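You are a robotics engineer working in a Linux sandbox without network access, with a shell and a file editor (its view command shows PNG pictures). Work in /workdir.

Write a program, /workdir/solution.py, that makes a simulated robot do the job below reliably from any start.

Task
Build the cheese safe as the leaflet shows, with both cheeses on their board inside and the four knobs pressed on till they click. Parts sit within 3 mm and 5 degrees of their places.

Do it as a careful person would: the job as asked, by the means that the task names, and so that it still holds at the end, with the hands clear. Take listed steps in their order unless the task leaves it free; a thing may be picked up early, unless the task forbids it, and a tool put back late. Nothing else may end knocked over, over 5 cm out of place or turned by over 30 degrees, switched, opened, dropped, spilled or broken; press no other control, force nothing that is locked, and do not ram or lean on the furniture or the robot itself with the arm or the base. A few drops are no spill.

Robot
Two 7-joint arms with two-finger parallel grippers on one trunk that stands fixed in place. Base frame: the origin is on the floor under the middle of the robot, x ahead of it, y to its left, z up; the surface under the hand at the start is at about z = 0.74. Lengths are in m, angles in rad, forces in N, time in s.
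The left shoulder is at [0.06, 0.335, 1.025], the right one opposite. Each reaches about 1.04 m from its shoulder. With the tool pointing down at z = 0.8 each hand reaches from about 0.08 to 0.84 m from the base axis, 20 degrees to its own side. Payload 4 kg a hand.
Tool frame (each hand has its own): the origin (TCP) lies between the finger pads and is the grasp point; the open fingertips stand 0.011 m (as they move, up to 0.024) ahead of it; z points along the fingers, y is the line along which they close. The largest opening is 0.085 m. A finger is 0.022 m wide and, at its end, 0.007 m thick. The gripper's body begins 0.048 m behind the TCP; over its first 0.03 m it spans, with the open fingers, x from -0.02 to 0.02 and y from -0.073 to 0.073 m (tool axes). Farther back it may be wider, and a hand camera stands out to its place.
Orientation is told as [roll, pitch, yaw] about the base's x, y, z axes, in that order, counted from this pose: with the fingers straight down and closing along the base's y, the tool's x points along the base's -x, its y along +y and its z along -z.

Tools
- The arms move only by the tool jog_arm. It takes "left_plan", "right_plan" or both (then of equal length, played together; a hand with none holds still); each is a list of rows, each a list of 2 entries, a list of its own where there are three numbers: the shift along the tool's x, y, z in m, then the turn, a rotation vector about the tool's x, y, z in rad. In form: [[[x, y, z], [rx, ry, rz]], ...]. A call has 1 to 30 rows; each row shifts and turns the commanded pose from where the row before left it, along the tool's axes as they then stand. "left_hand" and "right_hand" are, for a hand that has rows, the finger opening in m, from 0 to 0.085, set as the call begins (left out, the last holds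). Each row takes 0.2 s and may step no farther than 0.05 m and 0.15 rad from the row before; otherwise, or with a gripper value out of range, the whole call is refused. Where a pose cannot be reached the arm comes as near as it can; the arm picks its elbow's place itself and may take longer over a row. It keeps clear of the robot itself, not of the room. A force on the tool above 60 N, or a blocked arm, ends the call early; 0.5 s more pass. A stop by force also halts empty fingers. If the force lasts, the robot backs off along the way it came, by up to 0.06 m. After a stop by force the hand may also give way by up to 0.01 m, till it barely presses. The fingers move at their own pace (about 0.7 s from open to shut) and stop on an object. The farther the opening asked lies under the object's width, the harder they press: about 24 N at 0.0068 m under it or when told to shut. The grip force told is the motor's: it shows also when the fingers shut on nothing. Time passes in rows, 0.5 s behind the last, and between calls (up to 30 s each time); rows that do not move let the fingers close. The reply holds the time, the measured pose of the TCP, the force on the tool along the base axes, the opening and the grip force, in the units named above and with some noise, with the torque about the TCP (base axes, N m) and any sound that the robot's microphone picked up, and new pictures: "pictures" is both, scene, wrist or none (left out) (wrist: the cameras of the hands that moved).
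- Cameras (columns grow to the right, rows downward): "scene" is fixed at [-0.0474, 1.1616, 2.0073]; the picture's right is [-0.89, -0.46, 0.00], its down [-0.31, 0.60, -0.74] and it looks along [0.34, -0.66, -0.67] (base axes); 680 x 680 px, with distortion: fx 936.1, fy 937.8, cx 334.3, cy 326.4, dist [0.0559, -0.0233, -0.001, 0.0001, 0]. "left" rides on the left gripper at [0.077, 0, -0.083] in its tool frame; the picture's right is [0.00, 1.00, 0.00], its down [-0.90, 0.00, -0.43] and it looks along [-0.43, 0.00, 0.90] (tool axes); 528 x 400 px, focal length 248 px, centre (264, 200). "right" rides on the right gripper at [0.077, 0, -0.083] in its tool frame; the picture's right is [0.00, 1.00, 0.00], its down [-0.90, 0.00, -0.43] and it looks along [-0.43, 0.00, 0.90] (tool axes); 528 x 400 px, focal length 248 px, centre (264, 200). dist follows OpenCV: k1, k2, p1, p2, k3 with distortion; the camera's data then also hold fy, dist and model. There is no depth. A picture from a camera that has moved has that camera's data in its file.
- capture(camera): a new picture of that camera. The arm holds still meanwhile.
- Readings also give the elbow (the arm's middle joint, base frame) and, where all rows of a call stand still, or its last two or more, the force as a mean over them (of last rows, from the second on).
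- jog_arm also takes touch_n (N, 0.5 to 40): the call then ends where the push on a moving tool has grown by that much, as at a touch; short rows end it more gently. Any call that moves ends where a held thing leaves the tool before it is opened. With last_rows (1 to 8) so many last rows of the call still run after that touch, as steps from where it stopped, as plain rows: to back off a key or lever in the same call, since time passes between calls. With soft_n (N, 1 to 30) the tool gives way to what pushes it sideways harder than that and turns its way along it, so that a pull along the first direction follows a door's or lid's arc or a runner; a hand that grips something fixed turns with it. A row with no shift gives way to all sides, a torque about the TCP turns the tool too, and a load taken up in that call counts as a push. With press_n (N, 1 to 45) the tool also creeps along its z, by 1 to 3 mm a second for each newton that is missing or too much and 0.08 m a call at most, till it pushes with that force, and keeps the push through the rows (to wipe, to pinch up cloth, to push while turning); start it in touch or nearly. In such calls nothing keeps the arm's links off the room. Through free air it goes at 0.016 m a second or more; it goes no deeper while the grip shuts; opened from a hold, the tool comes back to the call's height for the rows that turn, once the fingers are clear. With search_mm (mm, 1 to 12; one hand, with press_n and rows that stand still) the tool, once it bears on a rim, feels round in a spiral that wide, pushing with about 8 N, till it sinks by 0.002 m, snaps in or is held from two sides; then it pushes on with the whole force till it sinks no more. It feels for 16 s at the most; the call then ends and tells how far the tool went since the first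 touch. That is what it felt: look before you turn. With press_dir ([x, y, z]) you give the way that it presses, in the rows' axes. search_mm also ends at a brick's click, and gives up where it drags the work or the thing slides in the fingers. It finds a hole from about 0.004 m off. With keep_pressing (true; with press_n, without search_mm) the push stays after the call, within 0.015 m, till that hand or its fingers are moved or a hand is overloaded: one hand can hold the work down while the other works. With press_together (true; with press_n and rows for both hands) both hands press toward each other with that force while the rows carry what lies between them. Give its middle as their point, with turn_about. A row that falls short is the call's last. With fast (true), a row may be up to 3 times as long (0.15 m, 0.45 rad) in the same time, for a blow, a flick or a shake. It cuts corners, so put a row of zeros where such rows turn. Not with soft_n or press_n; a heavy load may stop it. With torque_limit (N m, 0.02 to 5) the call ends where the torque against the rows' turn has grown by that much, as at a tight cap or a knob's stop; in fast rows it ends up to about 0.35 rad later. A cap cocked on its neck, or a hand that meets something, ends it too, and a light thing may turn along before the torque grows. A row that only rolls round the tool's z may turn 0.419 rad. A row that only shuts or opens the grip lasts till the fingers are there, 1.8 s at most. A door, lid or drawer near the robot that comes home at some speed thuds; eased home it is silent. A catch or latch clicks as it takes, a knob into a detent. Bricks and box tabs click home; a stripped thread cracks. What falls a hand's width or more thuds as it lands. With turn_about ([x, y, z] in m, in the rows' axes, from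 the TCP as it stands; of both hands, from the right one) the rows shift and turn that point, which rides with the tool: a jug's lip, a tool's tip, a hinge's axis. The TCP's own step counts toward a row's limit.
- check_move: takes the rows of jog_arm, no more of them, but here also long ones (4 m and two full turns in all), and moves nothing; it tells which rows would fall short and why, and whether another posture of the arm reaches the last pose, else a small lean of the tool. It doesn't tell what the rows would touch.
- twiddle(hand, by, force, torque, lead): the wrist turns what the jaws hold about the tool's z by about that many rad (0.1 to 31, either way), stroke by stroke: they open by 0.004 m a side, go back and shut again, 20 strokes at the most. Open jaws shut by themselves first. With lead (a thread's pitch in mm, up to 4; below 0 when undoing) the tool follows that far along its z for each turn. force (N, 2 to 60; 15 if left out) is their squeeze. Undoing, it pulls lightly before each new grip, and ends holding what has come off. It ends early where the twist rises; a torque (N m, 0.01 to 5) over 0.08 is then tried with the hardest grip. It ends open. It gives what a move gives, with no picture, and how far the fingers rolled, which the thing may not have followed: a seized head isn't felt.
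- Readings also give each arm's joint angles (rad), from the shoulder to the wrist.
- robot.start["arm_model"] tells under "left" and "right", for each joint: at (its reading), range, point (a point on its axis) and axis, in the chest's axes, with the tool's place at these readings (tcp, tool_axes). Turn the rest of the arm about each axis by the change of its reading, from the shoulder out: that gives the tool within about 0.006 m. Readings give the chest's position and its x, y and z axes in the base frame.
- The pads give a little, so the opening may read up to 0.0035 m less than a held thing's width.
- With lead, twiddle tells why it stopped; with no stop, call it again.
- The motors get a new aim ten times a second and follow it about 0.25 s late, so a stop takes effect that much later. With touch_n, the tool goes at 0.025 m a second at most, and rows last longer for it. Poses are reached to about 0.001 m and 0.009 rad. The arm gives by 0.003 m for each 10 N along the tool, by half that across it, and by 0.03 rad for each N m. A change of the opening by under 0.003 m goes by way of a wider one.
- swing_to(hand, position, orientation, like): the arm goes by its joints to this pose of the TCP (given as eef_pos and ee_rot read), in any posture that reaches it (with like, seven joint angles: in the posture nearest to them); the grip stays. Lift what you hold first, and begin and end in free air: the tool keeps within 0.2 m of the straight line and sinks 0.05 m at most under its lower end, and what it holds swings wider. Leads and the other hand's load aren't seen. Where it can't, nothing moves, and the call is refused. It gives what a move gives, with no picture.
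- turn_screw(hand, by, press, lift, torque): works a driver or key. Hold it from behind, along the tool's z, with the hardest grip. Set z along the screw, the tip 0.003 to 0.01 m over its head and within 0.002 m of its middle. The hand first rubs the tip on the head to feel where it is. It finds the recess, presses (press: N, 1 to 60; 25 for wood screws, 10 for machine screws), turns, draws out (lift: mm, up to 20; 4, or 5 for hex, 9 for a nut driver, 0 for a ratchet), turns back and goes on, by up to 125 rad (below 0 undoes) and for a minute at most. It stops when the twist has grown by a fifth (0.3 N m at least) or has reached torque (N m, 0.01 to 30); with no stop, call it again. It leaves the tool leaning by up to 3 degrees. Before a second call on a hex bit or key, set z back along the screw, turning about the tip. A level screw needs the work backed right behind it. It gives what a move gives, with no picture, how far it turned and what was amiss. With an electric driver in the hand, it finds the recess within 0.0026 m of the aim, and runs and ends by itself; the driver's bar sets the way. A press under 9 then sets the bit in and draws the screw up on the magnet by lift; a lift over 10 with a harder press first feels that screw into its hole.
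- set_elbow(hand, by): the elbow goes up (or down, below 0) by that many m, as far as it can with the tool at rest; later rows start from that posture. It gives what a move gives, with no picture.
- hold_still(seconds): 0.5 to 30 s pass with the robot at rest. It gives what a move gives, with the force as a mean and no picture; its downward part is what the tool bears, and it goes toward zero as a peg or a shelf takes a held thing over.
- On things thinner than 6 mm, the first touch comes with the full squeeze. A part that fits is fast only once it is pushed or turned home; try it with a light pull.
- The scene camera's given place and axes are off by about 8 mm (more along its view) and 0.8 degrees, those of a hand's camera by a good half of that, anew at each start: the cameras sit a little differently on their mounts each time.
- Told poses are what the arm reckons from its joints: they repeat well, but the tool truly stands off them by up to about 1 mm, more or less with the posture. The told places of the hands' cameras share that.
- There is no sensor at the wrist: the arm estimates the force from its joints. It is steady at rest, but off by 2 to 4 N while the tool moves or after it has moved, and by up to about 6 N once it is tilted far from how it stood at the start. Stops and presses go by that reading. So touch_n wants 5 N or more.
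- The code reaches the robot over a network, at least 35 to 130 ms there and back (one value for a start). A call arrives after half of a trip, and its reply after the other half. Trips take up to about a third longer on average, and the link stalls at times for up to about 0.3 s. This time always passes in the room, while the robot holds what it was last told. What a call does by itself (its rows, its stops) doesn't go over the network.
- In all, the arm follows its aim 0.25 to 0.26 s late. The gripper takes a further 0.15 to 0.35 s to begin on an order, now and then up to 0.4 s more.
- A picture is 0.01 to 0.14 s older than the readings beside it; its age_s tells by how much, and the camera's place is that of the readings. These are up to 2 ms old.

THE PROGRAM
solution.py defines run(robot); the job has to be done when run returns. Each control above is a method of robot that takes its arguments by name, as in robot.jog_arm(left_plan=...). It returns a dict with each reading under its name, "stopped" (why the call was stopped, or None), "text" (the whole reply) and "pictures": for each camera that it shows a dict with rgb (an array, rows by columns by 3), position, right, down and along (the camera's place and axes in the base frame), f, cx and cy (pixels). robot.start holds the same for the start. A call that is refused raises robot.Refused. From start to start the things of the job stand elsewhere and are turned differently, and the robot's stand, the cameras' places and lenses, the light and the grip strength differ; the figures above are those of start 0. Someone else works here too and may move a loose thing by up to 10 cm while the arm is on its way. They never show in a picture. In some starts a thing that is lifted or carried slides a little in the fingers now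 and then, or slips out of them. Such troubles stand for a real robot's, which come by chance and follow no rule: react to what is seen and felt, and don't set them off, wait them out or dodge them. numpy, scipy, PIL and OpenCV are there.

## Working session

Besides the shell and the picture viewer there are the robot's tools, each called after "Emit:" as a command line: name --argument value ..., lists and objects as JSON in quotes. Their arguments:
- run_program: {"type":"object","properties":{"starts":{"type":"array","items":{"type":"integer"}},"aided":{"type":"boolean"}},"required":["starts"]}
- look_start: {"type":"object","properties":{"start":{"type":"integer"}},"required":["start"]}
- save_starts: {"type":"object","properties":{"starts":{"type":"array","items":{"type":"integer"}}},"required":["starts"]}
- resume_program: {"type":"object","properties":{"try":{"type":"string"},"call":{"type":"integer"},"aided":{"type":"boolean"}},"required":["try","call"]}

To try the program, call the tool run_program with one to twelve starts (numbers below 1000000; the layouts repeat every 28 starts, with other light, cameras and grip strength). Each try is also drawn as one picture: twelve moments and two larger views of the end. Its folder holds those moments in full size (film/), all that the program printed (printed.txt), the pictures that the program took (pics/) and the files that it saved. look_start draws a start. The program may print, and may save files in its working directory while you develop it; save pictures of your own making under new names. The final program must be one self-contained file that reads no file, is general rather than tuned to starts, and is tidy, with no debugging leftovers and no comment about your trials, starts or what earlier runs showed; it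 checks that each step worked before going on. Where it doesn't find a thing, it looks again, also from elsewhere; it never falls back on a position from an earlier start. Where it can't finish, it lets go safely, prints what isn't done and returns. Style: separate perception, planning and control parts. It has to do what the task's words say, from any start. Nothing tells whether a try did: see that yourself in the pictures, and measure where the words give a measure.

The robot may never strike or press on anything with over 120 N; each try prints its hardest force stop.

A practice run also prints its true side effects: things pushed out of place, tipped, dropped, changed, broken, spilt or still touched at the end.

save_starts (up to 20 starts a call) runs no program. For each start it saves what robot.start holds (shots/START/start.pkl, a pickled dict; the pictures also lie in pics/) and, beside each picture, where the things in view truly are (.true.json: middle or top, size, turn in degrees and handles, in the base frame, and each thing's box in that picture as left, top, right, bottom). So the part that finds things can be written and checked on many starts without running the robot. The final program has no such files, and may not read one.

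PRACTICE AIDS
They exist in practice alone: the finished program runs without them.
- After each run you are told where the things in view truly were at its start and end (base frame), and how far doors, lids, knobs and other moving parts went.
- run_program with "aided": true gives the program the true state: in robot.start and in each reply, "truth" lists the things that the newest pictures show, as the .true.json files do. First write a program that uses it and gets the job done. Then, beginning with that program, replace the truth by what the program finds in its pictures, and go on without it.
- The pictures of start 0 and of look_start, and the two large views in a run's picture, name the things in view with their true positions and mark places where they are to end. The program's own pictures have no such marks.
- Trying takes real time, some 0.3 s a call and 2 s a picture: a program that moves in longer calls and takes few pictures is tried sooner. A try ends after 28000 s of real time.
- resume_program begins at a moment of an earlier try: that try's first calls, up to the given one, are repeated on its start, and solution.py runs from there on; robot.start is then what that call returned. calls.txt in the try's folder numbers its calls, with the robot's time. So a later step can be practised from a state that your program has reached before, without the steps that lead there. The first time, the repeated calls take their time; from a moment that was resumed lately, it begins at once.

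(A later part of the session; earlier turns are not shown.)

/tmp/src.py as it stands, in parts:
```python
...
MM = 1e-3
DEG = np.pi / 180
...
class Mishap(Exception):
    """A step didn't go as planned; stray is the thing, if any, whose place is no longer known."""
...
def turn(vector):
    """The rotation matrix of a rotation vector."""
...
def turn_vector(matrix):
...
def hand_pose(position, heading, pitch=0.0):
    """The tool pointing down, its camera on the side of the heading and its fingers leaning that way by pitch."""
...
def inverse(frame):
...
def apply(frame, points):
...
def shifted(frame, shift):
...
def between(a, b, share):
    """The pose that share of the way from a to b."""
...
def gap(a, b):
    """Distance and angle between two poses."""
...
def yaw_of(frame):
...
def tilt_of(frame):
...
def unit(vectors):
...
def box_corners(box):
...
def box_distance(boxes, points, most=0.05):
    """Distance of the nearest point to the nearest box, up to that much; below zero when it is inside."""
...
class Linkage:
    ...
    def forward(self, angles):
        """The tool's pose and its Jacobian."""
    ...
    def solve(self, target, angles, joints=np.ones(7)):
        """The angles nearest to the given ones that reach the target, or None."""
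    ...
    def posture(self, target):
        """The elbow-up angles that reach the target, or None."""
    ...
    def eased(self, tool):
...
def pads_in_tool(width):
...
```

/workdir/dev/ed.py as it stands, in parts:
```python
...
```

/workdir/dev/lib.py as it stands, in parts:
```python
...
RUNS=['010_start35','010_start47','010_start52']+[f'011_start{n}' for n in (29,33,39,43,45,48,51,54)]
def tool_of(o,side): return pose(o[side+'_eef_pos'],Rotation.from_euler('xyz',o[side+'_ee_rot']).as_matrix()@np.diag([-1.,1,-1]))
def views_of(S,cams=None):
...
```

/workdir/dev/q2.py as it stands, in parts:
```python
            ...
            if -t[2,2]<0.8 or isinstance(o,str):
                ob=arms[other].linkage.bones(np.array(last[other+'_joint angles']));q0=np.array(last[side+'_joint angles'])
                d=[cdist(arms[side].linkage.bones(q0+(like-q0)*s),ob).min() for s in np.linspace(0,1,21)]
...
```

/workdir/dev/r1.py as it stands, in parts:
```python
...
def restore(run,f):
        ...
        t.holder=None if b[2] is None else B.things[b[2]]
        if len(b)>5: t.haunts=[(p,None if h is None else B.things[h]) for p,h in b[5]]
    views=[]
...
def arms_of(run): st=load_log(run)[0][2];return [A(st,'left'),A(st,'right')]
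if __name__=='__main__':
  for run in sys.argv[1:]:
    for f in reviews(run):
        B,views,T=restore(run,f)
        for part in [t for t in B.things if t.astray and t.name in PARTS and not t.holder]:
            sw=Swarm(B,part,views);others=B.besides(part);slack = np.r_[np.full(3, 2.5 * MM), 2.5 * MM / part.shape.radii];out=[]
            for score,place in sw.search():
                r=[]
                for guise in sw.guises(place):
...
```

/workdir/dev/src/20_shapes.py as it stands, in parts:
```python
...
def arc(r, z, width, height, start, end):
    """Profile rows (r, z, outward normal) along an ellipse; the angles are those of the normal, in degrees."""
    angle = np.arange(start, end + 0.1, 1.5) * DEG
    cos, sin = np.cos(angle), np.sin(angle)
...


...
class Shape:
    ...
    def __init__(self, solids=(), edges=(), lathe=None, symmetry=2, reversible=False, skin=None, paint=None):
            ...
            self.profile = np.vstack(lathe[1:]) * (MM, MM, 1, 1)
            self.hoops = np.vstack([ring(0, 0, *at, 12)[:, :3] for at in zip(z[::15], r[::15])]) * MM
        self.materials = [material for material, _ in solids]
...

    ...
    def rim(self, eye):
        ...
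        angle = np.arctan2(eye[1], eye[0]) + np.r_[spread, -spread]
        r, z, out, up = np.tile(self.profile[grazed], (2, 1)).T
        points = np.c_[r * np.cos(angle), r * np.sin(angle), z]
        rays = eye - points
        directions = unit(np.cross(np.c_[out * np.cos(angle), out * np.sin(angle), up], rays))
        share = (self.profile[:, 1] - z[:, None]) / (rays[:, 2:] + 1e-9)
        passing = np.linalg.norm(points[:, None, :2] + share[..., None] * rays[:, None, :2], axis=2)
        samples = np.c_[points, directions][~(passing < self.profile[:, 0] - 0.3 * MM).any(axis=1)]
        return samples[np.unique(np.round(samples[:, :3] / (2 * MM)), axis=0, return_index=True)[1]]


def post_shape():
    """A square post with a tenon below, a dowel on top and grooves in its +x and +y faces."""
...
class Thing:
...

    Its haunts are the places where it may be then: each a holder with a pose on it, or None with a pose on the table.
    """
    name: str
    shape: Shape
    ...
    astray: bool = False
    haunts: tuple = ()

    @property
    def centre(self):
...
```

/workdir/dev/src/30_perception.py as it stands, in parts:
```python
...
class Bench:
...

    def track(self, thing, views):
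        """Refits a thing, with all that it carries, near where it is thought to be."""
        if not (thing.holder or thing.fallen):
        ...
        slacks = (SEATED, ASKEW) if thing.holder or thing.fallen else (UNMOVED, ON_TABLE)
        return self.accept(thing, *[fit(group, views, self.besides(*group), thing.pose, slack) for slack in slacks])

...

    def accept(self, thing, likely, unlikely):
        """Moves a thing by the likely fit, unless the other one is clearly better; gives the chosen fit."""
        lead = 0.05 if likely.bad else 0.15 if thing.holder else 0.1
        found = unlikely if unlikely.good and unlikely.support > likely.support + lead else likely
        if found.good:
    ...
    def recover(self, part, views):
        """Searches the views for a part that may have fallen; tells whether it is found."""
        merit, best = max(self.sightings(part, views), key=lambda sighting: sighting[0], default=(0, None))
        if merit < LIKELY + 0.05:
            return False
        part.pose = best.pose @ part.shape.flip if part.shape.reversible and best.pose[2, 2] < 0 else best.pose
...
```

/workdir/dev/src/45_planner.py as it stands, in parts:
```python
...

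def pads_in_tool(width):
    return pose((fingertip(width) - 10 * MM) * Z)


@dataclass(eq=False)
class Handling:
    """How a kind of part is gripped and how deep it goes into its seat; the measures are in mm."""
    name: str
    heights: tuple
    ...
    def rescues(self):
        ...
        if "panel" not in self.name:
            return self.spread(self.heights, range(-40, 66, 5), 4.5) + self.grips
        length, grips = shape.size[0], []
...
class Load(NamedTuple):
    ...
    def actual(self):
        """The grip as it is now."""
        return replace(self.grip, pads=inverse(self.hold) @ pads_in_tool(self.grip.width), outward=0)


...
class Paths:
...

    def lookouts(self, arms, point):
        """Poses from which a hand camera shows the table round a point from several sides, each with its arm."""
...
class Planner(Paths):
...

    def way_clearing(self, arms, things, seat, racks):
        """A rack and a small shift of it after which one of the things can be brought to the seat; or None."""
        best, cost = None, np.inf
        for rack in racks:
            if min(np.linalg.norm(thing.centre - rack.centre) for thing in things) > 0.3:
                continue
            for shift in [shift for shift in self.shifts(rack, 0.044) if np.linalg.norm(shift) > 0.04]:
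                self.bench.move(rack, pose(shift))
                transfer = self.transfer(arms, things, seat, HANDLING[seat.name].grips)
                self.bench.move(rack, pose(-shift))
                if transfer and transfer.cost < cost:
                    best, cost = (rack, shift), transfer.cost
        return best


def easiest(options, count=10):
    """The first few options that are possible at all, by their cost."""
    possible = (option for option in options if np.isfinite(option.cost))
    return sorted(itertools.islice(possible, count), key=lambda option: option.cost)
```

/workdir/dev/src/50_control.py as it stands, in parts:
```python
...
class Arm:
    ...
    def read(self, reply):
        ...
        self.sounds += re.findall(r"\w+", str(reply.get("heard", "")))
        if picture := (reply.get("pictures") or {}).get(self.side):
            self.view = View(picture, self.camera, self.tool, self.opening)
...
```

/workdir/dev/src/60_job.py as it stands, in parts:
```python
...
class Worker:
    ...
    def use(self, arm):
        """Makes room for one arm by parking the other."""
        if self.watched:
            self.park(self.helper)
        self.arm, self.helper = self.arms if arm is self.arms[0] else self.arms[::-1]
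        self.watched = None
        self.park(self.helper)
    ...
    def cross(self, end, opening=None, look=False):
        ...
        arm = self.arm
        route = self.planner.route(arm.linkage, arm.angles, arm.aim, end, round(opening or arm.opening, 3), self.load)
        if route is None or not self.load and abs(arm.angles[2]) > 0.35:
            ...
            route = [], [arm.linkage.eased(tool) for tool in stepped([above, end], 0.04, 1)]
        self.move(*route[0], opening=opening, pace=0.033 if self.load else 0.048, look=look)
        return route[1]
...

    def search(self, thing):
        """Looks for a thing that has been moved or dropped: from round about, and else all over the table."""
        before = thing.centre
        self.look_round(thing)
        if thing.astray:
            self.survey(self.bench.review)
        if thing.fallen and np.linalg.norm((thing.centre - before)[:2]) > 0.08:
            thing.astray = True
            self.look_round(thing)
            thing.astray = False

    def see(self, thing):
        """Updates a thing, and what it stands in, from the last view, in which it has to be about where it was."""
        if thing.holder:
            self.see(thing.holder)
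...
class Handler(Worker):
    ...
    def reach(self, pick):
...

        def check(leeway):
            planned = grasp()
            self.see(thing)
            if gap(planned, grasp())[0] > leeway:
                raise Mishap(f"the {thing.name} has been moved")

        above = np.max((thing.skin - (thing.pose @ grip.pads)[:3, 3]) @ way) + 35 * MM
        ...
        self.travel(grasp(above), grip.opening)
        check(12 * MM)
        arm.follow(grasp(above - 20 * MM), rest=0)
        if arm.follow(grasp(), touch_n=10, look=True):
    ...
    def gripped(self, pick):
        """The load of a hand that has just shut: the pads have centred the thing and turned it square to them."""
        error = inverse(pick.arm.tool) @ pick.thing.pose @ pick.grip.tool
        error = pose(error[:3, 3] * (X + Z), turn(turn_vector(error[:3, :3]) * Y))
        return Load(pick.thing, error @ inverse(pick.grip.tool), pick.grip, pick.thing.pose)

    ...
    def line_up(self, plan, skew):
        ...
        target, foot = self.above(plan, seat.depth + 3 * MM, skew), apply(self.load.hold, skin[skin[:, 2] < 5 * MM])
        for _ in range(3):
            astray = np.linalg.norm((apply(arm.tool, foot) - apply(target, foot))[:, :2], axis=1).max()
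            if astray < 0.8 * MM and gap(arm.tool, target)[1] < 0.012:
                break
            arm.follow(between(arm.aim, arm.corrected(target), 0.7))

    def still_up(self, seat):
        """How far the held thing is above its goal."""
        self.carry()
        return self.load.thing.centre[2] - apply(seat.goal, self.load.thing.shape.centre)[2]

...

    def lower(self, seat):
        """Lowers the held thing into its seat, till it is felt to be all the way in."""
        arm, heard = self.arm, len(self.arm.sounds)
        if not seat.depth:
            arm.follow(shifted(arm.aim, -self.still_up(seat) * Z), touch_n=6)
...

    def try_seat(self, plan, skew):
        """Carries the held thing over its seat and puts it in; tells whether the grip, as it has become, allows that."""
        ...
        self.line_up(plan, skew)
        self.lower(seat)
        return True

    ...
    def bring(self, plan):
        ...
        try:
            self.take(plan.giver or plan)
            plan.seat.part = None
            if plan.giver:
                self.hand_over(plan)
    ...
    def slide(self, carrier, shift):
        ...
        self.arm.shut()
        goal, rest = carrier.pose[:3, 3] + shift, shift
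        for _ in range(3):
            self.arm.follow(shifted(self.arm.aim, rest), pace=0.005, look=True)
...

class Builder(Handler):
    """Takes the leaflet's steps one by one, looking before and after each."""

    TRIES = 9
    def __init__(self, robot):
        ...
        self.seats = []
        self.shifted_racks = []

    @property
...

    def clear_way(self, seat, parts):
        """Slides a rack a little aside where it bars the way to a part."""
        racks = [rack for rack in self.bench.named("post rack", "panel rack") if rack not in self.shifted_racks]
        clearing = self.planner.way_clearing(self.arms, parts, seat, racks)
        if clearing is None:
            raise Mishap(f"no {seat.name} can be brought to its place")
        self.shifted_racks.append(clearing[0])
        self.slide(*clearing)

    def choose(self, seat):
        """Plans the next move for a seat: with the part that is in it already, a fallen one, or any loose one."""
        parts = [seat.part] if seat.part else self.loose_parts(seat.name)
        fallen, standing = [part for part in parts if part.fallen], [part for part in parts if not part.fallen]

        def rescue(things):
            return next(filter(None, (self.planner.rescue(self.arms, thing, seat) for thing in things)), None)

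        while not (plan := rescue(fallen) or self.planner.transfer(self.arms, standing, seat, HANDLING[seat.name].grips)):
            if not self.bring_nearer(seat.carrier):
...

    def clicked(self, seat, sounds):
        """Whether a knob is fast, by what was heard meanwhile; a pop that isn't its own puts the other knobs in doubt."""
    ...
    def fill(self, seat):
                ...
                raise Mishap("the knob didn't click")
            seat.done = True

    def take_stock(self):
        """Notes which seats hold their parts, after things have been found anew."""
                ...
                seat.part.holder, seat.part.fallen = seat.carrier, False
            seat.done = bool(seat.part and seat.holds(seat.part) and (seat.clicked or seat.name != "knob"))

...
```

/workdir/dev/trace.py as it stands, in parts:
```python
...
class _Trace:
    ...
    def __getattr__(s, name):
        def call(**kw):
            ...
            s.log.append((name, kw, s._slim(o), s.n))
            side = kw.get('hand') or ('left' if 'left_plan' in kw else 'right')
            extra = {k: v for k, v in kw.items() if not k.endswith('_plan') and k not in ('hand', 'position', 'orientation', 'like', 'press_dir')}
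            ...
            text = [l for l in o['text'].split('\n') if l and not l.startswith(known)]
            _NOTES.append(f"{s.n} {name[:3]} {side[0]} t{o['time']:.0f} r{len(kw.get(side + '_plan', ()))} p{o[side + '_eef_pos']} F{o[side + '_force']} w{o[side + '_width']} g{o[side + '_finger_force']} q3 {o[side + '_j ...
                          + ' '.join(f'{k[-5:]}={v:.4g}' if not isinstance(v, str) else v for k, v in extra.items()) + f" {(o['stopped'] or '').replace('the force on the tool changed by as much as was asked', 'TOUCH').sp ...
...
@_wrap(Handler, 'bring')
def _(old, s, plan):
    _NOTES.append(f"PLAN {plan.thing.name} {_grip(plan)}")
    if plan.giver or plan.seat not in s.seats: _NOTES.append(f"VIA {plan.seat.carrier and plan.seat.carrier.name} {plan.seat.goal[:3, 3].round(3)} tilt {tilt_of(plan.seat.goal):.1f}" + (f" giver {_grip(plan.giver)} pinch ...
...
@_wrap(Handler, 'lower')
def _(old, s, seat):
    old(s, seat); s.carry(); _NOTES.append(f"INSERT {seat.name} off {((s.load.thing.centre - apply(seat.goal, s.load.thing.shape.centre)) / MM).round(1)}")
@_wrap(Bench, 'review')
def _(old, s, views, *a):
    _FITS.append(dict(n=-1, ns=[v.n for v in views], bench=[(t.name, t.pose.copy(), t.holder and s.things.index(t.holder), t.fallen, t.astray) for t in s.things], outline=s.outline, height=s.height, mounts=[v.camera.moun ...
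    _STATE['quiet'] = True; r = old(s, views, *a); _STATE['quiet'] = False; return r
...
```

```bash
cd /workdir/dev; cat > /tmp/e1.py <<'EOF'
from ed import *
# finer profiles, thinned before the hiding test
sub(S,"angle = np.arange(start, end + 0.1, 1.5) * DEG","angle = np.arange(start, end + 0.1, 0.5) * DEG")
sub(S,"for at in zip(z[::15], r[::15])","for at in zip(z[::45], r[::45])")
redef(S,"        r, z, out, up = np.tile(self.profile[grazed], (2, 1)).T\n","def post_shape",'''        r, z, out, up = np.tile(self.profile[grazed], (2, 1)).T
        points, normals = np.c_[r * np.cos(angle), r * np.sin(angle), z], np.c_[out * np.cos(angle), out * np.sin(angle), up]
        kept = np.unique(np.round(points / (2 * MM)), axis=0, return_index=True)[1]
        points, normals, rays = points[kept], normals[kept], eye - points[kept]
        share = (self.profile[:, 1] - points[:, 2:]) / (rays[:, 2:] + 1e-9)
        passing = np.linalg.norm(points[:, None, :2] + share[..., None] * rays[:, None, :2], axis=2)
        return np.c_[points, unit(np.cross(normals, rays))][~(passing < self.profile[:, 0] - 0.3 * MM).any(axis=1)]


''')
# the grip as it is now, without a roll between the pads
sub(P,'''        """The grip as it is now."""
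        return replace(self.grip, pads=inverse(self.hold) @ pads_in_tool(self.grip.width), outward=0)
''','''        """The grip as it is after the thing has slid along the pads or swung about them."""
        error = inverse(self.grip.pads) @ inverse(self.hold) @ pads_in_tool(self.grip.width)
        return replace(self.grip, pads=self.grip.pads @ along_pads(error), outward=0)
''')
sub(P,'''def pads_in_tool(width):
    return pose((fingertip(width) - 10 * MM) * Z)
''','''def pads_in_tool(width):
    return pose((fingertip(width) - 10 * MM) * Z)


def along_pads(change):
    """The part of a change, told in the tool's axes, that shut fingers leave free."""
    return pose(change[:3, 3] * (X + Z), turn(turn_vector(change[:3, :3]) * Y))
''')
sub(J,'''        error = inverse(pick.arm.tool) @ pick.thing.pose @ pick.grip.tool
        error = pose(error[:3, 3] * (X + Z), turn(turn_vector(error[:3, :3]) * Y))
''','''        error = along_pads(inverse(pick.arm.tool) @ pick.thing.pose @ pick.grip.tool)
''')
# haunts
sub(J,'''        try:
            self.take(plan.giver or plan)
''','''        thing = plan.thing
        thing.haunts = thing.haunt, replace(thing, pose=plan.seat.spun(plan.spin), holder=plan.seat.carrier).haunt
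        try:
            self.take(plan.giver or plan)
''')
# grooves
sub(J,'''        def check(leeway):
            planned = grasp()
            self.see(thing)
            if gap(planned, grasp())[0] > leeway:
                raise Mishap(f"the {thing.name} has been moved")
''','''        def check(leeway, grooves=False):
            planned = grasp()
            self.see(thing)
            if grooves:
                self.bench.face_grooves(thing, [arm.view])
            if np.greater(gap(planned, grasp()), (leeway, 20 * DEG)).any():
                raise Mishap(f"the {thing.name} stands otherwise than was thought")
''')
sub(J,"        check(12 * MM)\n","        check(12 * MM, thing.shape is POST)\n")
# lowering
redef(J,"            if self.watched:\n                arm.look()\n                self.see_load()\n","    def try_seat",'''        short = self.still_up(seat) > (6 if seat.name == "knob" else 3.5) * MM and "snap" not in arm.sounds[heard:]
        if short and not self.looks_seated(plan):
            raise Mishap(f"the {seat.name} doesn't go in")

    def looks_seated(self, plan):
        """Whether the views show the held thing in its seat rather than where the hand has it, as after a slide."""
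        self.arm.look()
        views = self.views()
        seated, held = (self.bench.support_at(plan.thing, place, views) for place in (plan.seat.spun(plan.spin), plan.thing.pose))
        return seated > max(held + 0.05, LIKELY)

''')
sub(J,'''    def lower(self, seat):
        """Lowers the held thing into its seat, till it is felt to be all the way in."""
        arm, heard = self.arm, len(self.arm.sounds)
''','''    def lower(self, plan):
        """Lowers the held thing into its seat, till it is felt to be all the way in."""
        arm, seat, heard = self.arm, plan.seat, len(self.arm.sounds)
''')
sub(J,"        self.lower(seat)\n","        self.lower(plan)\n")
# rescue grips all round for round things
sub(P,"return self.spread(self.heights, range(-40, 66, 5), 4.5) + self.grips","return self.spread(self.heights, np.r_[-40:66:5, 70:135:10], 4.5) + self.grips")
EOF
python /tmp/e1.py; sed -i 's/^def _(old, s, seat):\n    old(s, seat); s.carry()/XX/' trace.py
python - <<'EOF'
s=open('/workdir/dev/trace.py').read()
s=s.replace("def _(old, s, seat):\n    old(s, seat); s.carry();","def _(old, s, plan):\n    old(s, plan); seat = plan.seat; s.carry();")
s=s.replace("t.fallen, t.astray) for t in s.things]","t.fallen, t.astray, [(h and s.things.index(h), p) for h, p in t.haunts]) for t in s.things]")
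s=s.replace("t.holder and s.things.index(t.holder)","t.holder and s.things.index(t.holder)")
open('/workdir/dev/trace.py','w').write(s)
s=open('/workdir/dev/r1.py').read()
s=s.replace("t.haunts=[(p,None if h is None else B.things[h]) for p,h in b[5]]","t.haunts=[(None if h is None else B.things[h],p) for h,p in b[5]]")
s=s[:s.index("if __name__")]+'''if __name__=='__main__':
  for run in sys.argv[1:]:
    for f in reviews(run):
        B,views,T=restore(run,f)
        for part in [t for t in B.things if t.astray and t.name in PARTS]:
            t0=time.time();S=sorted(B.sightings(part,views),key=lambda x:-x[0])[:3]
            print(run[4:],f['ns'][0],len(views),part.name,' '.join(f'[{m:.2f} {err(t,T)}]' for m,t in S),f'{time.time()-t0:.0f}s',flush=True)
'''
open('/workdir/dev/r1.py','w').write(s)
EOF
export OMP_NUM_THREADS=1; (timeout 550 python r1.py 025_start112 025_start116 025_start120 025_start138 > /tmp/a.txt 2>&1 & timeout 550 python r1.py $(cd ../runs; ls -d 024_*) 025_start113 025_start115 025_start127 025_start129 025_start130 025_start136 025_start114> /tmp/b.txt 2>&1; wait); cat /tmp/a.txt /tmp/b.txt
```

```text
start112 275 3 knob [0.83 2mm t79/83] [0.82 2mm t79/83] [0.81 2mm t82/83] 3s
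start112 283 3 knob [0.85 2mm t79/83] [0.83 2mm t80/83] [0.83 2mm t79/83] 3s
start116 36 3 cheese [0.81 2mm t3/0] [0.81 2mm t177/0] [0.79 1mm t0/0] 4s
start116 286 3 knob [0.82 1mm t82/82] [0.81 1mm t82/82] [0.81 1mm t81/82] 3s
start116 294 3 knob [0.84 1mm t82/82] [0.83 1mm t80/82] [0.82 1mm t79/82] 3s
start120 268 3 knob [0.81 1mm t1/0] [0.79 1mm t1/0] [0.47 2mm t168/0] 4s
start120 278 8 knob [0.66 3mm t4/0] [0.61 2mm t3/0] [0.59 1mm t7/0] 17s
start120 278 16 knob [0.69 3mm t3/0] [0.68 3mm t2/0] [0.66 3mm t3/0] 36s
start138 59 3 cheese [0.40 281mm t79/0] [0.40 282mm t172/0] [0.38 280mm t79/0] 5s
start138 69 3 cheese [0.18 280mm t75/0] [0.18 288mm t132/0] [0.17 280mm t63/0] 4s
start138 80 3 cheese [0.21 283mm t80/0] [0.20 286mm t66/0] [0.20 284mm t81/0] 3s
start138 89 8 cheese [0.76 2mm t0/0] [0.44 287mm t86/0] [0.42 287mm t90/0] 13s
start138 107 3 cheese [0.42 347mm t97/0] [0.41 350mm t177/0] [0.41 346mm t5/0] 3s
start138 151 3 cheese [0.35 295mm t87/0] [0.34 297mm t88/0] [0.34 303mm t87/0] 3s
start138 161 8 cheese [0.75 2mm t0/0] [0.46 232mm t151/0] [0.45 303mm t91/0] 13s
start138 161 16 cheese [0.75 3mm t0/0] [0.23 288mm t96/0] [0.23 288mm t89/0] 11s
start57 186 3 short panel [0.60 1mm t0/0] [0.40 111mm t167/3] [0.37 113mm t108/3] 2s
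start57 238 3 short panel [0.60 382mm t61/0] [0.59 357mm t95/0] [0.58 340mm t105/0] 2s
start57 300 3 short panel [0.61 313mm t84/0] [0.61 375mm t62/0] [0.57 410mm t61/0] 2s
start57 349 3 short panel [0.71 1mm t68/68] [0.46 10mm t97/68] [0.45 11mm t94/68] 1s
start64 246 3 knob [0.94 2mm t0/0] [0.89 3mm t1/0] [0.88 3mm t1/0] 6s
start64 304 3 knob [0.98 112mm t0/0] [0.89 112mm t1/0] [0.56 112mm t179/0] 4s
start75 225 2 long panel [0.51 1mm t0/0] [0.24 118mm t14/3] [0.22 87mm t29/3] 1s
start113 165 3 short panel [0.61 3mm t2/0] [0.44 44mm t106/0] [0.43 27mm t116/0] 1s
start115 74 3 post [0.60 13mm t0/0] [0.53 16mm t179/0] [0.47 22mm t1/0] 1s
start115 126 3 post [0.85 2mm t0/0] [0.73 3mm t0/0] [0.58 3mm t180/0] 1s
start115 227 3 short panel [0.89 2mm t0/0] [0.39 27mm t123/0] [0.32 74mm t32/0] 2s
start115 292 2 short panel [0.91 2mm t3/3] [0.64 85mm t41/0] [0.57 69mm t55/0] 1s
start115 349 3 short panel [0.88 2mm t0/0] [0.40 20mm t123/0] [0.31 65mm t30/0] 1s
start115 406 3 short panel [0.89 2mm t0/0] [0.45 266mm t36/0] [0.31 211mm t13/0] 1s
start115 488 3 short panel [0.88 2mm t0/0] [0.22 240mm t56/0] [0.18 251mm t47/0] 1s
start115 550 3 short panel [0.85 2mm t0/0] [0.42 40mm t61/0] [0.41 13mm t54/0] 1s
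start115 609 3 short panel [0.84 2mm t0/0] [0.30 256mm t54/0] [0.29 277mm t35/0] 1s
start115 712 3 short panel [0.62 7mm t0/0] [0.40 23mm t127/0] [0.38 75mm t41/0] 1s
start115 722 8 short panel [0.70 7mm t0/0] [0.27 375mm t20/0] [0.25 382mm t18/0] 3s
start115 722 16 short panel [0.70 7mm t0/0] [0.27 368mm t88/0] [0.25 379mm t168/0] 6s
start127 24 3 board [0.85 1mm t1/0] [0.85 1mm t1/0] [0.85 0mm t0/0] 2s
start136 259 3 knob [0.75 285mm t90/0] [0.75 285mm t90/0] [0.74 285mm t90/0] 3s
start136 267 3 knob [0.84 285mm t90/0] [0.84 285mm t83/0] [0.84 285mm t82/0] 3sTraceback (most recent call last):
  File "/tmp/e1.py", line 1, in <module>
    from ed import *
ModuleNotFoundError: No module named 'ed'
```

```bash
cd /workdir/dev; export OMP_NUM_THREADS=1 PYTHONPATH=/workdir/dev; python /tmp/e1.py && python - <<'EOF'
from lib import *
for sh in (CHEESE,KNOB,POST,ROOF):
    t=time.time();n=[len(sh.outline(np.array(e))) for e in ([0,0,.1],[.02,0,.1],[.1,0,.1],[.1,0,.01])];print(n,len(sh.hoops),len(sh.paint),len(sh.skin),(time.time()-t)/4)
for f in fits_at('025_start138',48)[:1]+fits_at('025_start138',50)[:1]:
    r=fit(unpack(f['things']),[view_at('025_start138',f['n'])],unpack(f['others']),f['frame'],f['slack']);print(r.support,r.samples)
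EOF
timeout 550 python r1.py 025_start112 025_start116 025_start120 025_start138 | cut -c1-100
```

```text
Traceback (most recent call last):
  File "<stdin>", line 1, in <module>
  File "/workdir/dev/lib.py", line 2, in <module>
    from util import *
  File "/workdir/dev/util.py", line 1, in <module>
    import pickle,numpy as np,cv2
ModuleNotFoundError: No module named 'cv2'
Traceback (most recent call last):
  File "/workdir/dev/r1.py", line 2, in <module>
    from lib import *
  File "/workdir/dev/lib.py", line 2, in <module>
    from util import *
  File "/workdir/dev/util.py", line 1, in <module>
    import pickle,numpy as np,cv2
ModuleNotFoundError: No module named 'cv2'
```

```bash
cd /workdir/dev; export OMP_NUM_THREADS=1; python - <<'EOF'
from lib import *
for sh in (CHEESE,KNOB,POST,ROOF):
    t=time.time();n=[len(sh.outline(np.array(e))) for e in ([0,0,.1],[.02,0,.1],[.1,0,.1],[.1,0,.01])];print(n,len(sh.hoops),len(sh.paint),len(sh.skin),(time.time()-t)/4)
for f in fits_at('025_start138',48)[:1]+fits_at('025_start138',50)[:1]:
    r=fit(unpack(f['things']),[view_at('025_start138',f['n'])],unpack(f['others']),f['frame'],f['slack']);print(r.support,r.samples)
EOF
timeout 550 python r1.py 025_start112 025_start116 025_start120 025_start138 | cut -c1-100
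```

```text
[46, 68, 101, 89] 108 36 108 0.002482891082763672
[29, 39, 68, 57] 132 44 132 0.0024458765983581543
[0, 105, 125, 135] 60 20 168 0.0007808804512023926
[186, 200, 251, 211] 132 60 732 0.00245589017868042
0.7200206631028325 51
0.9119719973396158 51
start112 275 3 knob [0.83 2mm t79/83] [0.82 2mm t79/83] [0.60 4mm t96/83] 3s
start112 283 3 knob [0.85 2mm t79/83] [0.83 2mm t80/83] [0.83 2mm t80/83] 3s
start116 36 3 cheese [0.81 2mm t177/0] [0.81 2mm t3/0] [0.79 1mm t0/0] 6s
start116 286 3 knob [0.83 1mm t83/82] [0.83 1mm t83/82] [0.81 1mm t82/82] 4s
start116 294 3 knob [0.85 1mm t82/82] [0.82 1mm t81/82] [0.82 1mm t78/82] 4s
start120 268 3 knob [0.81 1mm t1/0] [0.80 1mm t1/0] [0.58 1mm t13/0] 4s
start120 278 8 knob [0.68 82mm t71/0] [0.66 85mm t70/0] [0.65 79mm t88/0] 24s
start120 278 16 knob [0.68 3mm t5/0] [0.60 1mm t6/0] [0.57 1mm t168/0] 47s
start138 59 3 cheese [0.39 280mm t92/0] [0.38 281mm t84/0] [0.37 281mm t171/0] 9s
start138 69 3 cheese [0.18 280mm t64/0] [0.17 280mm t75/0] [0.17 282mm t179/0] 6s
start138 80 3 cheese [0.21 288mm t86/0] [0.20 279mm t86/0] [0.19 286mm t89/0] 5s
start138 89 8 cheese [0.77 2mm t0/0] [0.44 353mm t3/0] [0.44 353mm t174/0] 24s
start138 107 3 cheese [0.43 344mm t75/0] [0.42 346mm t175/0] [0.42 348mm t92/0] 6s
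start138 151 3 cheese [0.36 313mm t91/0] [0.35 310mm t86/0] [0.35 313mm t84/0] 4s
start138 161 8 cheese [0.75 2mm t0/0] [0.46 299mm t80/0] [0.45 303mm t90/0] 26s
start138 161 16 cheese [0.74 2mm t0/0] [0.25 288mm t98/0] [0.23 286mm t91/0] 15s
```

```bash
cd /workdir/dev; cat > e1.py <<'EOF'
from ed import *
redef(J,"    def search(self, thing):","    def see(self, thing):",'''    def search(self, thing):
        """Looks for a thing that has been moved or dropped: from round about, and else all over the table.

        What is found from afar is looked at again from nearby.
        """
        spots = []
        while len(spots) < 4 and all(np.linalg.norm((thing.centre - spot)[:2]) > 0.05 for spot in spots):
            spots.append(thing.centre)
            thing.astray, thing.mirages = True, spots[1:]
            self.look_round(thing)
            if thing.astray:
                self.survey(self.bench.review)

''')
sub(J,"        thing.astray, thing.mirages = True, spots[1:]\n            self.look_round(thing)\n            if thing.astray:\n","        thing.astray, thing.mirages = True, ()\n            self.look_round(thing)\n            if thing.astray:\n                thing.mirages = spots[1:]\n")
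sub(S,'''    Its haunts are the places where it may be then: each a holder with a pose on it, or None with a pose on the table.
''','''    Its haunts are the places where it may be then: each a holder with a pose on it, or None with a pose on the table.
    Its mirages are points where it seemed to be from afar, but wasn't to be seen from nearby.
''')
sub(S,"    haunts: tuple = ()\n","    haunts: tuple = ()\n    mirages: tuple = ()\n")
sub(V,'''        merit, best = max(self.sightings(part, views), key=lambda sighting: sighting[0], default=(0, None))
        if merit < LIKELY + 0.05:
''','''        sightings = [(merit - 0.12 * any(np.linalg.norm(trial.centre - point) < 0.03 for point in part.mirages), trial)
                     for merit, trial in self.sightings(part, views)]
        merit, best = max(sightings, key=lambda sighting: sighting[0])
        if merit < LIKELY + 0.05:
''')
# a gateway for swings
sub(P,"    def lookouts(self, arms, point):",'''    def gateway(self, linkage, end, height, opening, load=None):
        """A pose at a height that the arm can swing to, and the route from there to the end; or None."""
        above = shifted(end, max(height - end[2, 3], 0) * Z)
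        plumb = hand_pose(above[:3, 3], yaw_of(end))
        for share, back in itertools.product((0, 0.3, 0.6, 1), (0, 0.1)):
            gate = linkage.eased(shifted(between(above, plumb, share), -back * X))
            if (angles := linkage.posture(gate)) is not None:
                if route := self.route(linkage, angles, gate, end, opening, load):
                    return gate, route
        return None

    def lookouts(self, arms, point):''')
redef(J,"        route = self.planner.route(arm.linkage, arm.angles","        self.move(*route[0], opening",'''        spread = round(opening or arm.opening, 3)
        route = self.planner.route(arm.linkage, arm.angles, arm.aim, end, spread, self.load)
        if route is None or not self.load and abs(arm.angles[2]) > 0.35:
            if gateway := self.planner.gateway(arm.linkage, end, self.free_air, spread, self.load):
                self.rise(arm, self.free_air)
                self.carry()
                arm.swing(gateway[0])
                route = gateway[1]
        if route is None:
            raise Mishap(f"there is no way for the {arm.side} arm")
''')
# racks
redef(P,"    def way_clearing(self","def easiest(",'''    def way_clearing(self, arms, things, seat, racks):
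        """A rack and a shift of it after which one of the things can be brought to the seat with ease; or None."""
        def cost(rack, shift):
            self.bench.move(rack, pose(shift))
            plans = (self.first_move(arms, thing, seat, int(thing.fallen)) for thing in things)
            least = min((plan.cost for plan in plans if plan), default=np.inf)
            self.bench.move(rack, pose(-shift))
            return least

        near = [rack for rack in racks if min(np.linalg.norm(thing.centre - rack.centre) for thing in things) < 0.3]
        for length in (0.04, 0.07, 0.1):
            options = [(cost(rack, shift), rack, shift) for rack in near for shift in self.shifts(rack, length)
                       if np.linalg.norm(shift) > length - MM]
            if options := [option for option in options if np.isfinite(option[0])]:
                return min(options, key=lambda option: option[0])[1:]
        return None


''')
redef(J,"        goal, rest = carrier.pose[:3, 3] + shift, shift\n","\n\nclass Builder",'''        way, goal = unit(shift), carrier.pose[:3, 3] + shift
        for _ in range(3):
            rest = (goal - carrier.pose[:3, 3]) @ way
            if rest > 1.5 * MM:
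                self.arm.follow(shifted(self.arm.aim, rest * way), pace=0.005, look=True)
                self.bench.move(carrier, pose(rest * way))
                self.bench.track(carrier, [self.arm.view], (ON_TABLE, ON_TABLE))
        self.arm.follow(shifted(self.arm.aim, -3 * MM * way))
        self.let_go(plan)
        self.see(plan.thing)
''')
sub(J,"self.bench.track(carrier, [self.arm.view], (ON_TABLE, ON_TABLE))","self.bench.track(carrier, [self.arm.view], lead=0)")
sub(V,'''    def track(self, thing, views):
''','''    def track(self, thing, views, lead=0.1):
''')
sub(V,"        return self.accept(thing, *[fit(group, views, self.besides(*group), thing.pose, slack) for slack in slacks])","        return self.accept(thing, *[fit(group, views, self.besides(*group), thing.pose, slack) for slack in slacks], lead)")
redef(V,"    def accept(self, thing, likely, unlikely):","        found = unlikely if",'''    def accept(self, thing, likely, unlikely, lead=0.1):
        """Moves a thing by the likely fit, unless the other one is better by some lead; gives the chosen fit."""
        lead *= 0.5 if likely.bad else 1.5 if thing.holder else 1
''')
sub(J,"        self.shifted_racks = []\n","        self.homes = {}\n")
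redef(J,"    def clear_way(self, seat, parts):","    def choose(",'''    def clear_way(self, seat, parts):
        """Slides a rack aside where it bars the way to a part."""
        racks = [rack for rack in self.bench.named("post rack", "panel rack") if len(self.bench.family(rack)) > 1]
        clearing = self.planner.way_clearing(self.arms, parts, seat, racks)
        if clearing is None:
            raise Mishap(f"no {seat.name} can be brought to its place")
        self.homes.setdefault(clearing[0], clearing[0].centre)
        self.slide(*clearing)

    def tidy(self):
        """Slides the racks back that have been moved aside by more than a little."""
        while self.homes:
            rack, home = self.homes.popitem()
            if np.linalg.norm(home - rack.centre) > 0.045:
                self.slide(rack, (home - rack.centre) * (X + Y))

''')
redef(J,"        while not (plan := rescue(fallen)","    def clicked(",'''        for _ in range(3):
            if plan := rescue(fallen) or self.planner.transfer(self.arms, standing, seat, HANDLING[seat.name].grips):
                return plan
            if not self.bring_nearer(seat.carrier):
                if plan := rescue(standing):
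                    return plan
                self.clear_way(seat, parts)
        raise Mishap(f"the way to a {seat.name} is still barred")

''')
sub(J,'''            seat.done = True
''','''            seat.done = True
            self.tidy()
''')
sub(J,'''seat.done = bool(seat.part and seat.holds(seat.part) and (seat.clicked or seat.name != "knob"))''','''seat.done = bool(seat.part and seat.holds(seat.part, 3.5 * MM, 6 * DEG) and (seat.clicked or seat.name != "knob"))''')
EOF
python e1.py; cat > k1.py <<'EOF'
# offline: the whole job on a kinematic fake robot, with random drops; perception is told the truth
from p1 import *
import lib, traceback
G=lib.__dict__
class Refused(Exception): pass
class Fake:
    Refused=Refused
    def __init__(s,layout):
        s.start=dict(pickle.load(open(f'/workdir/shots/{layout}/start.pkl','rb')));s.start['pictures']={}
        s.L={k:A(s.start,k).linkage for k in('left','right')};s.q={k:np.array(s.start[k+'_joint angles']) for k in s.L}
        s.aim={k:s.L[k].forward(s.q[k])[0] for k in s.L};s.w={k:.085 for k in s.L};s.notes=[];s.job=None;s.calls=0
    def reply(s,stopped=None):
        o={'stopped':stopped}
        for k,L in s.L.items():
            T=L.forward(s.q[k])[0];o.update({k+'_eef_pos':T[:3,3],k+'_ee_rot':Rotation.from_matrix(T[:3,:3]@Arm.DOWN).as_euler('xyz'),k+'_joint angles':s.q[k],k+'_force':[0,0,0],k+'_width':s.w[k],k+'_finger_force':0})
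        return o
    def check(s,k,T,what):
        J=s.job;B=J.bench;load=J.load;skip=[load and load.thing,getattr(J,'target',None)]
        pts=np.vstack([t.skin for t in B.things if t not in skip]);boxes=hand_boxes(round(s.w[k],3))
        if box_distance(boxes,apply(inverse(T),pts),2*MM)<-1.5*MM:
            t=min((t for t in B.things if t not in skip),key=lambda t:box_distance(boxes,apply(inverse(T),t.skin)));s.note(f'HIT {what} {t.name}')
        if apply(T,np.vstack([box_corners(b) for b in boxes]))[:,2].min()<B.height-2*MM: s.note('HIT table')
    def note(s,t):
        if t not in s.notes[-3:]: s.notes.append(t)
    def jog_arm(s,**kw):
        s.calls+=1;k='left' if 'left_plan' in kw else 'right';L=s.L[k]
        if k+'_hand' in kw: s.w[k]=kw[k+'_hand'] or getattr(s.job,'width',0)
        for i,(d,r) in enumerate(kw[k+'_plan']):
            assert np.linalg.norm(d)<=.05 and np.linalg.norm(r)<=.15
            s.aim[k]=s.aim[k]@pose(d,turn(r));q=L.solve(s.aim[k],s.q[k])
            if q is None or np.any((q<L.low)|(q>L.high)):
                q=L.posture(s.aim[k]) if q is not None and abs(q[6])<L.high[6] else None
                if q is None: s.note('SHORT');s.aim[k]=L.forward(s.q[k])[0];return s.reply()
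            s.q[k]=q
            if np.any(d) or np.any(r): s.check(k,s.aim[k],'jog')
        return s.reply()
    def swing_to(s,hand,position,orientation,like):
        s.calls+=1;L=s.L[hand];old=s.q[hand];s.q[hand]=np.array(like);s.aim[hand]=L.forward(s.q[hand])[0];s.check(hand,s.aim[hand],'swing');return s.reply()
    def hold_still(s,**kw): return s.reply()
ok=lambda *a,**k:Fit(np.eye(4),.9,100,True)
Bench.track=Bench.track_held=Bench.discord=ok;Bench.track_guide=Bench.face_grooves=lambda *a:None
class NoView: told=np.eye(4)
Arm.view=NoView();Arm.holds=lambda s,w:True;Arm.grip_gently=lambda s,w:s.shut()
def review(s,views,d=0):
    for t in s.things: t.astray=False
    return []
Bench.review=review
def lower(s,plan): s.arm.follow(shifted(s.arm.aim,-s.still_up(plan.seat)*Z));s.arm.sounds.append('snap')
Handler.lower=lower
_reach=Handler.reach
def reach(s,pick):
    s.target=pick.thing;s.width=pick.grip.width;_reach(s,pick)
Handler.reach=reach
def lying(thing,rng):
    n=thing.name;yaw=turn(rng.uniform(0,6.3)*Z)
    tilt={'post':90,'short panel':90,'long panel':90,'knob':rng.choice([83,83,83,0]),'cheese':rng.choice([0,0,0,90])}.get(n,0)
    return yaw@turn(tilt*DEG*X)@turn((rng.integers(4)*np.pi/2 if n=='post' else 0)*Z)
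def drop(J,thing,spot,rng):
    B=J.bench
    for i in range(300):
        R=lying(thing,rng);at=spot[:2]+rng.normal(size=2)*(.02+i*4e-4);P=pose((*at,0),R)@pose(-thing.shape.centre);P=shifted(P,(B.height-apply(P,thing.shape.skin)[:,2].min())*Z)
        pts=apply(P,thing.shape.skin)
        if B.margin(at)>.04 and all(box_distance(t.shape.boxes,apply(inverse(t.pose),pts))>MM and box_distance(thing.shape.boxes,apply(inverse(P),t.skin))>MM for t in B.things if t is not thing):
            thing.pose=P;thing.fallen=tilt_of(P)>.2;thing.holder=None;return
def trial(layout,seed,names,rate=1):
    rng=np.random.default_rng(seed);R=Fake(layout);J=R.job=Builder(R);B=bench_of(layout);J.bench=J.planner.bench=B
    if len(B.named('knob'))<4:
        k=Thing('knob',KNOB,np.eye(4));B.things.append(k)
        while True:
            drop(J,k,np.array([.55,0.]),rng)
            if not k.fallen: break
    J.seats=leaflet_seats(B.named('base')[0]);results=[]
    G['print']=lambda *a:R.note(' '.join(map(str,a)))
    for seat in J.seats:
        R.notes=[];t0=time.time();steps=[];saved=[(t,t.pose.copy(),t.holder) for t in B.things]
        try:
            if seat is J.seats[1]: J.bring_nearer(seat.carrier)
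            plan=J.choose(seat);saved=[(t,t.pose.copy(),t.holder) for t in B.things];th=plan.thing;dropped=seat.name in names and rng.random()<rate
            if dropped:
                u=rng.random();drop(J,th,th.centre*(1-u)+seat.goal[:3,3]*u,rng);where=f'{th.centre[:2].round(2)} yaw {np.degrees(np.arctan2(th.pose[1,2],th.pose[0,2])):.0f} t{tilt_of(th.pose)/DEG:.0f}';keep=[(t.name,t.pose.copy()) for t in B.things]
                J.look_round(th)
            if dropped or not names:
                others=[t for t in J.loose_parts(seat.name) if t is not th];J.loose_parts=lambda name,f=Builder.loose_parts:[t for t in f(J,name) if not dropped or t not in others]
                for _ in range(5):
                    try: J.fill(seat);steps.append('+')
                    except Mishap as m: steps.append(str(m));J.load=None;review(B,[]);J.take_stock()
                    if seat.done or 'can be brought' in steps[-1]: break
                del J.loose_parts
                if not seat.done or R.notes or os.environ.get('V'): print(layout,seed,seat.name,where if dropped else '','OK' if seat.done else 'FAIL',steps,R.notes,f'{time.time()-t0:.0f}s',flush=True)
                results.append((seat.name,seat.done,len(steps)))
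        except Exception: print(layout,seed,seat.name,traceback.format_exc()[-700:]);return results
        if not seat.done:
            for t,p,h in saved: t.pose,t.holder=p,h
            th.pose,th.holder,th.fallen,seat.part,seat.done=seat.goal,seat.carrier,False,th,True
    return results
if __name__=='__main__':
    names=[n for n in sys.argv[1].split(',') if n];out=[]
    for s in map(int,sys.argv[3:]): out+=trial(s,int(sys.argv[2])*100+s,names)
    for n in PARTS:
        r=[x for x in out if x[0]==n]
        if r: print(n,sum(x[1] for x in r),'/',len(r),'steps',np.bincount([x[2] for x in r if x[1]]))
EOF
export OMP_NUM_THREADS=1; ls /tmp/bench_* | wc -l; time timeout 500 python k1.py "" 0 0 19
```

```text
11
board 2 / 2 steps [0 2]
cheese 4 / 4 steps [0 4]
post 8 / 8 steps [0 8]
short panel 4 / 4 steps [0 4]
long panel 4 / 4 steps [0 4]
roof 2 / 2 steps [0 2]
knob 8 / 8 steps [0 8]
real	1m1.214s
user	1m0.958s
sys	0m0.168s
```

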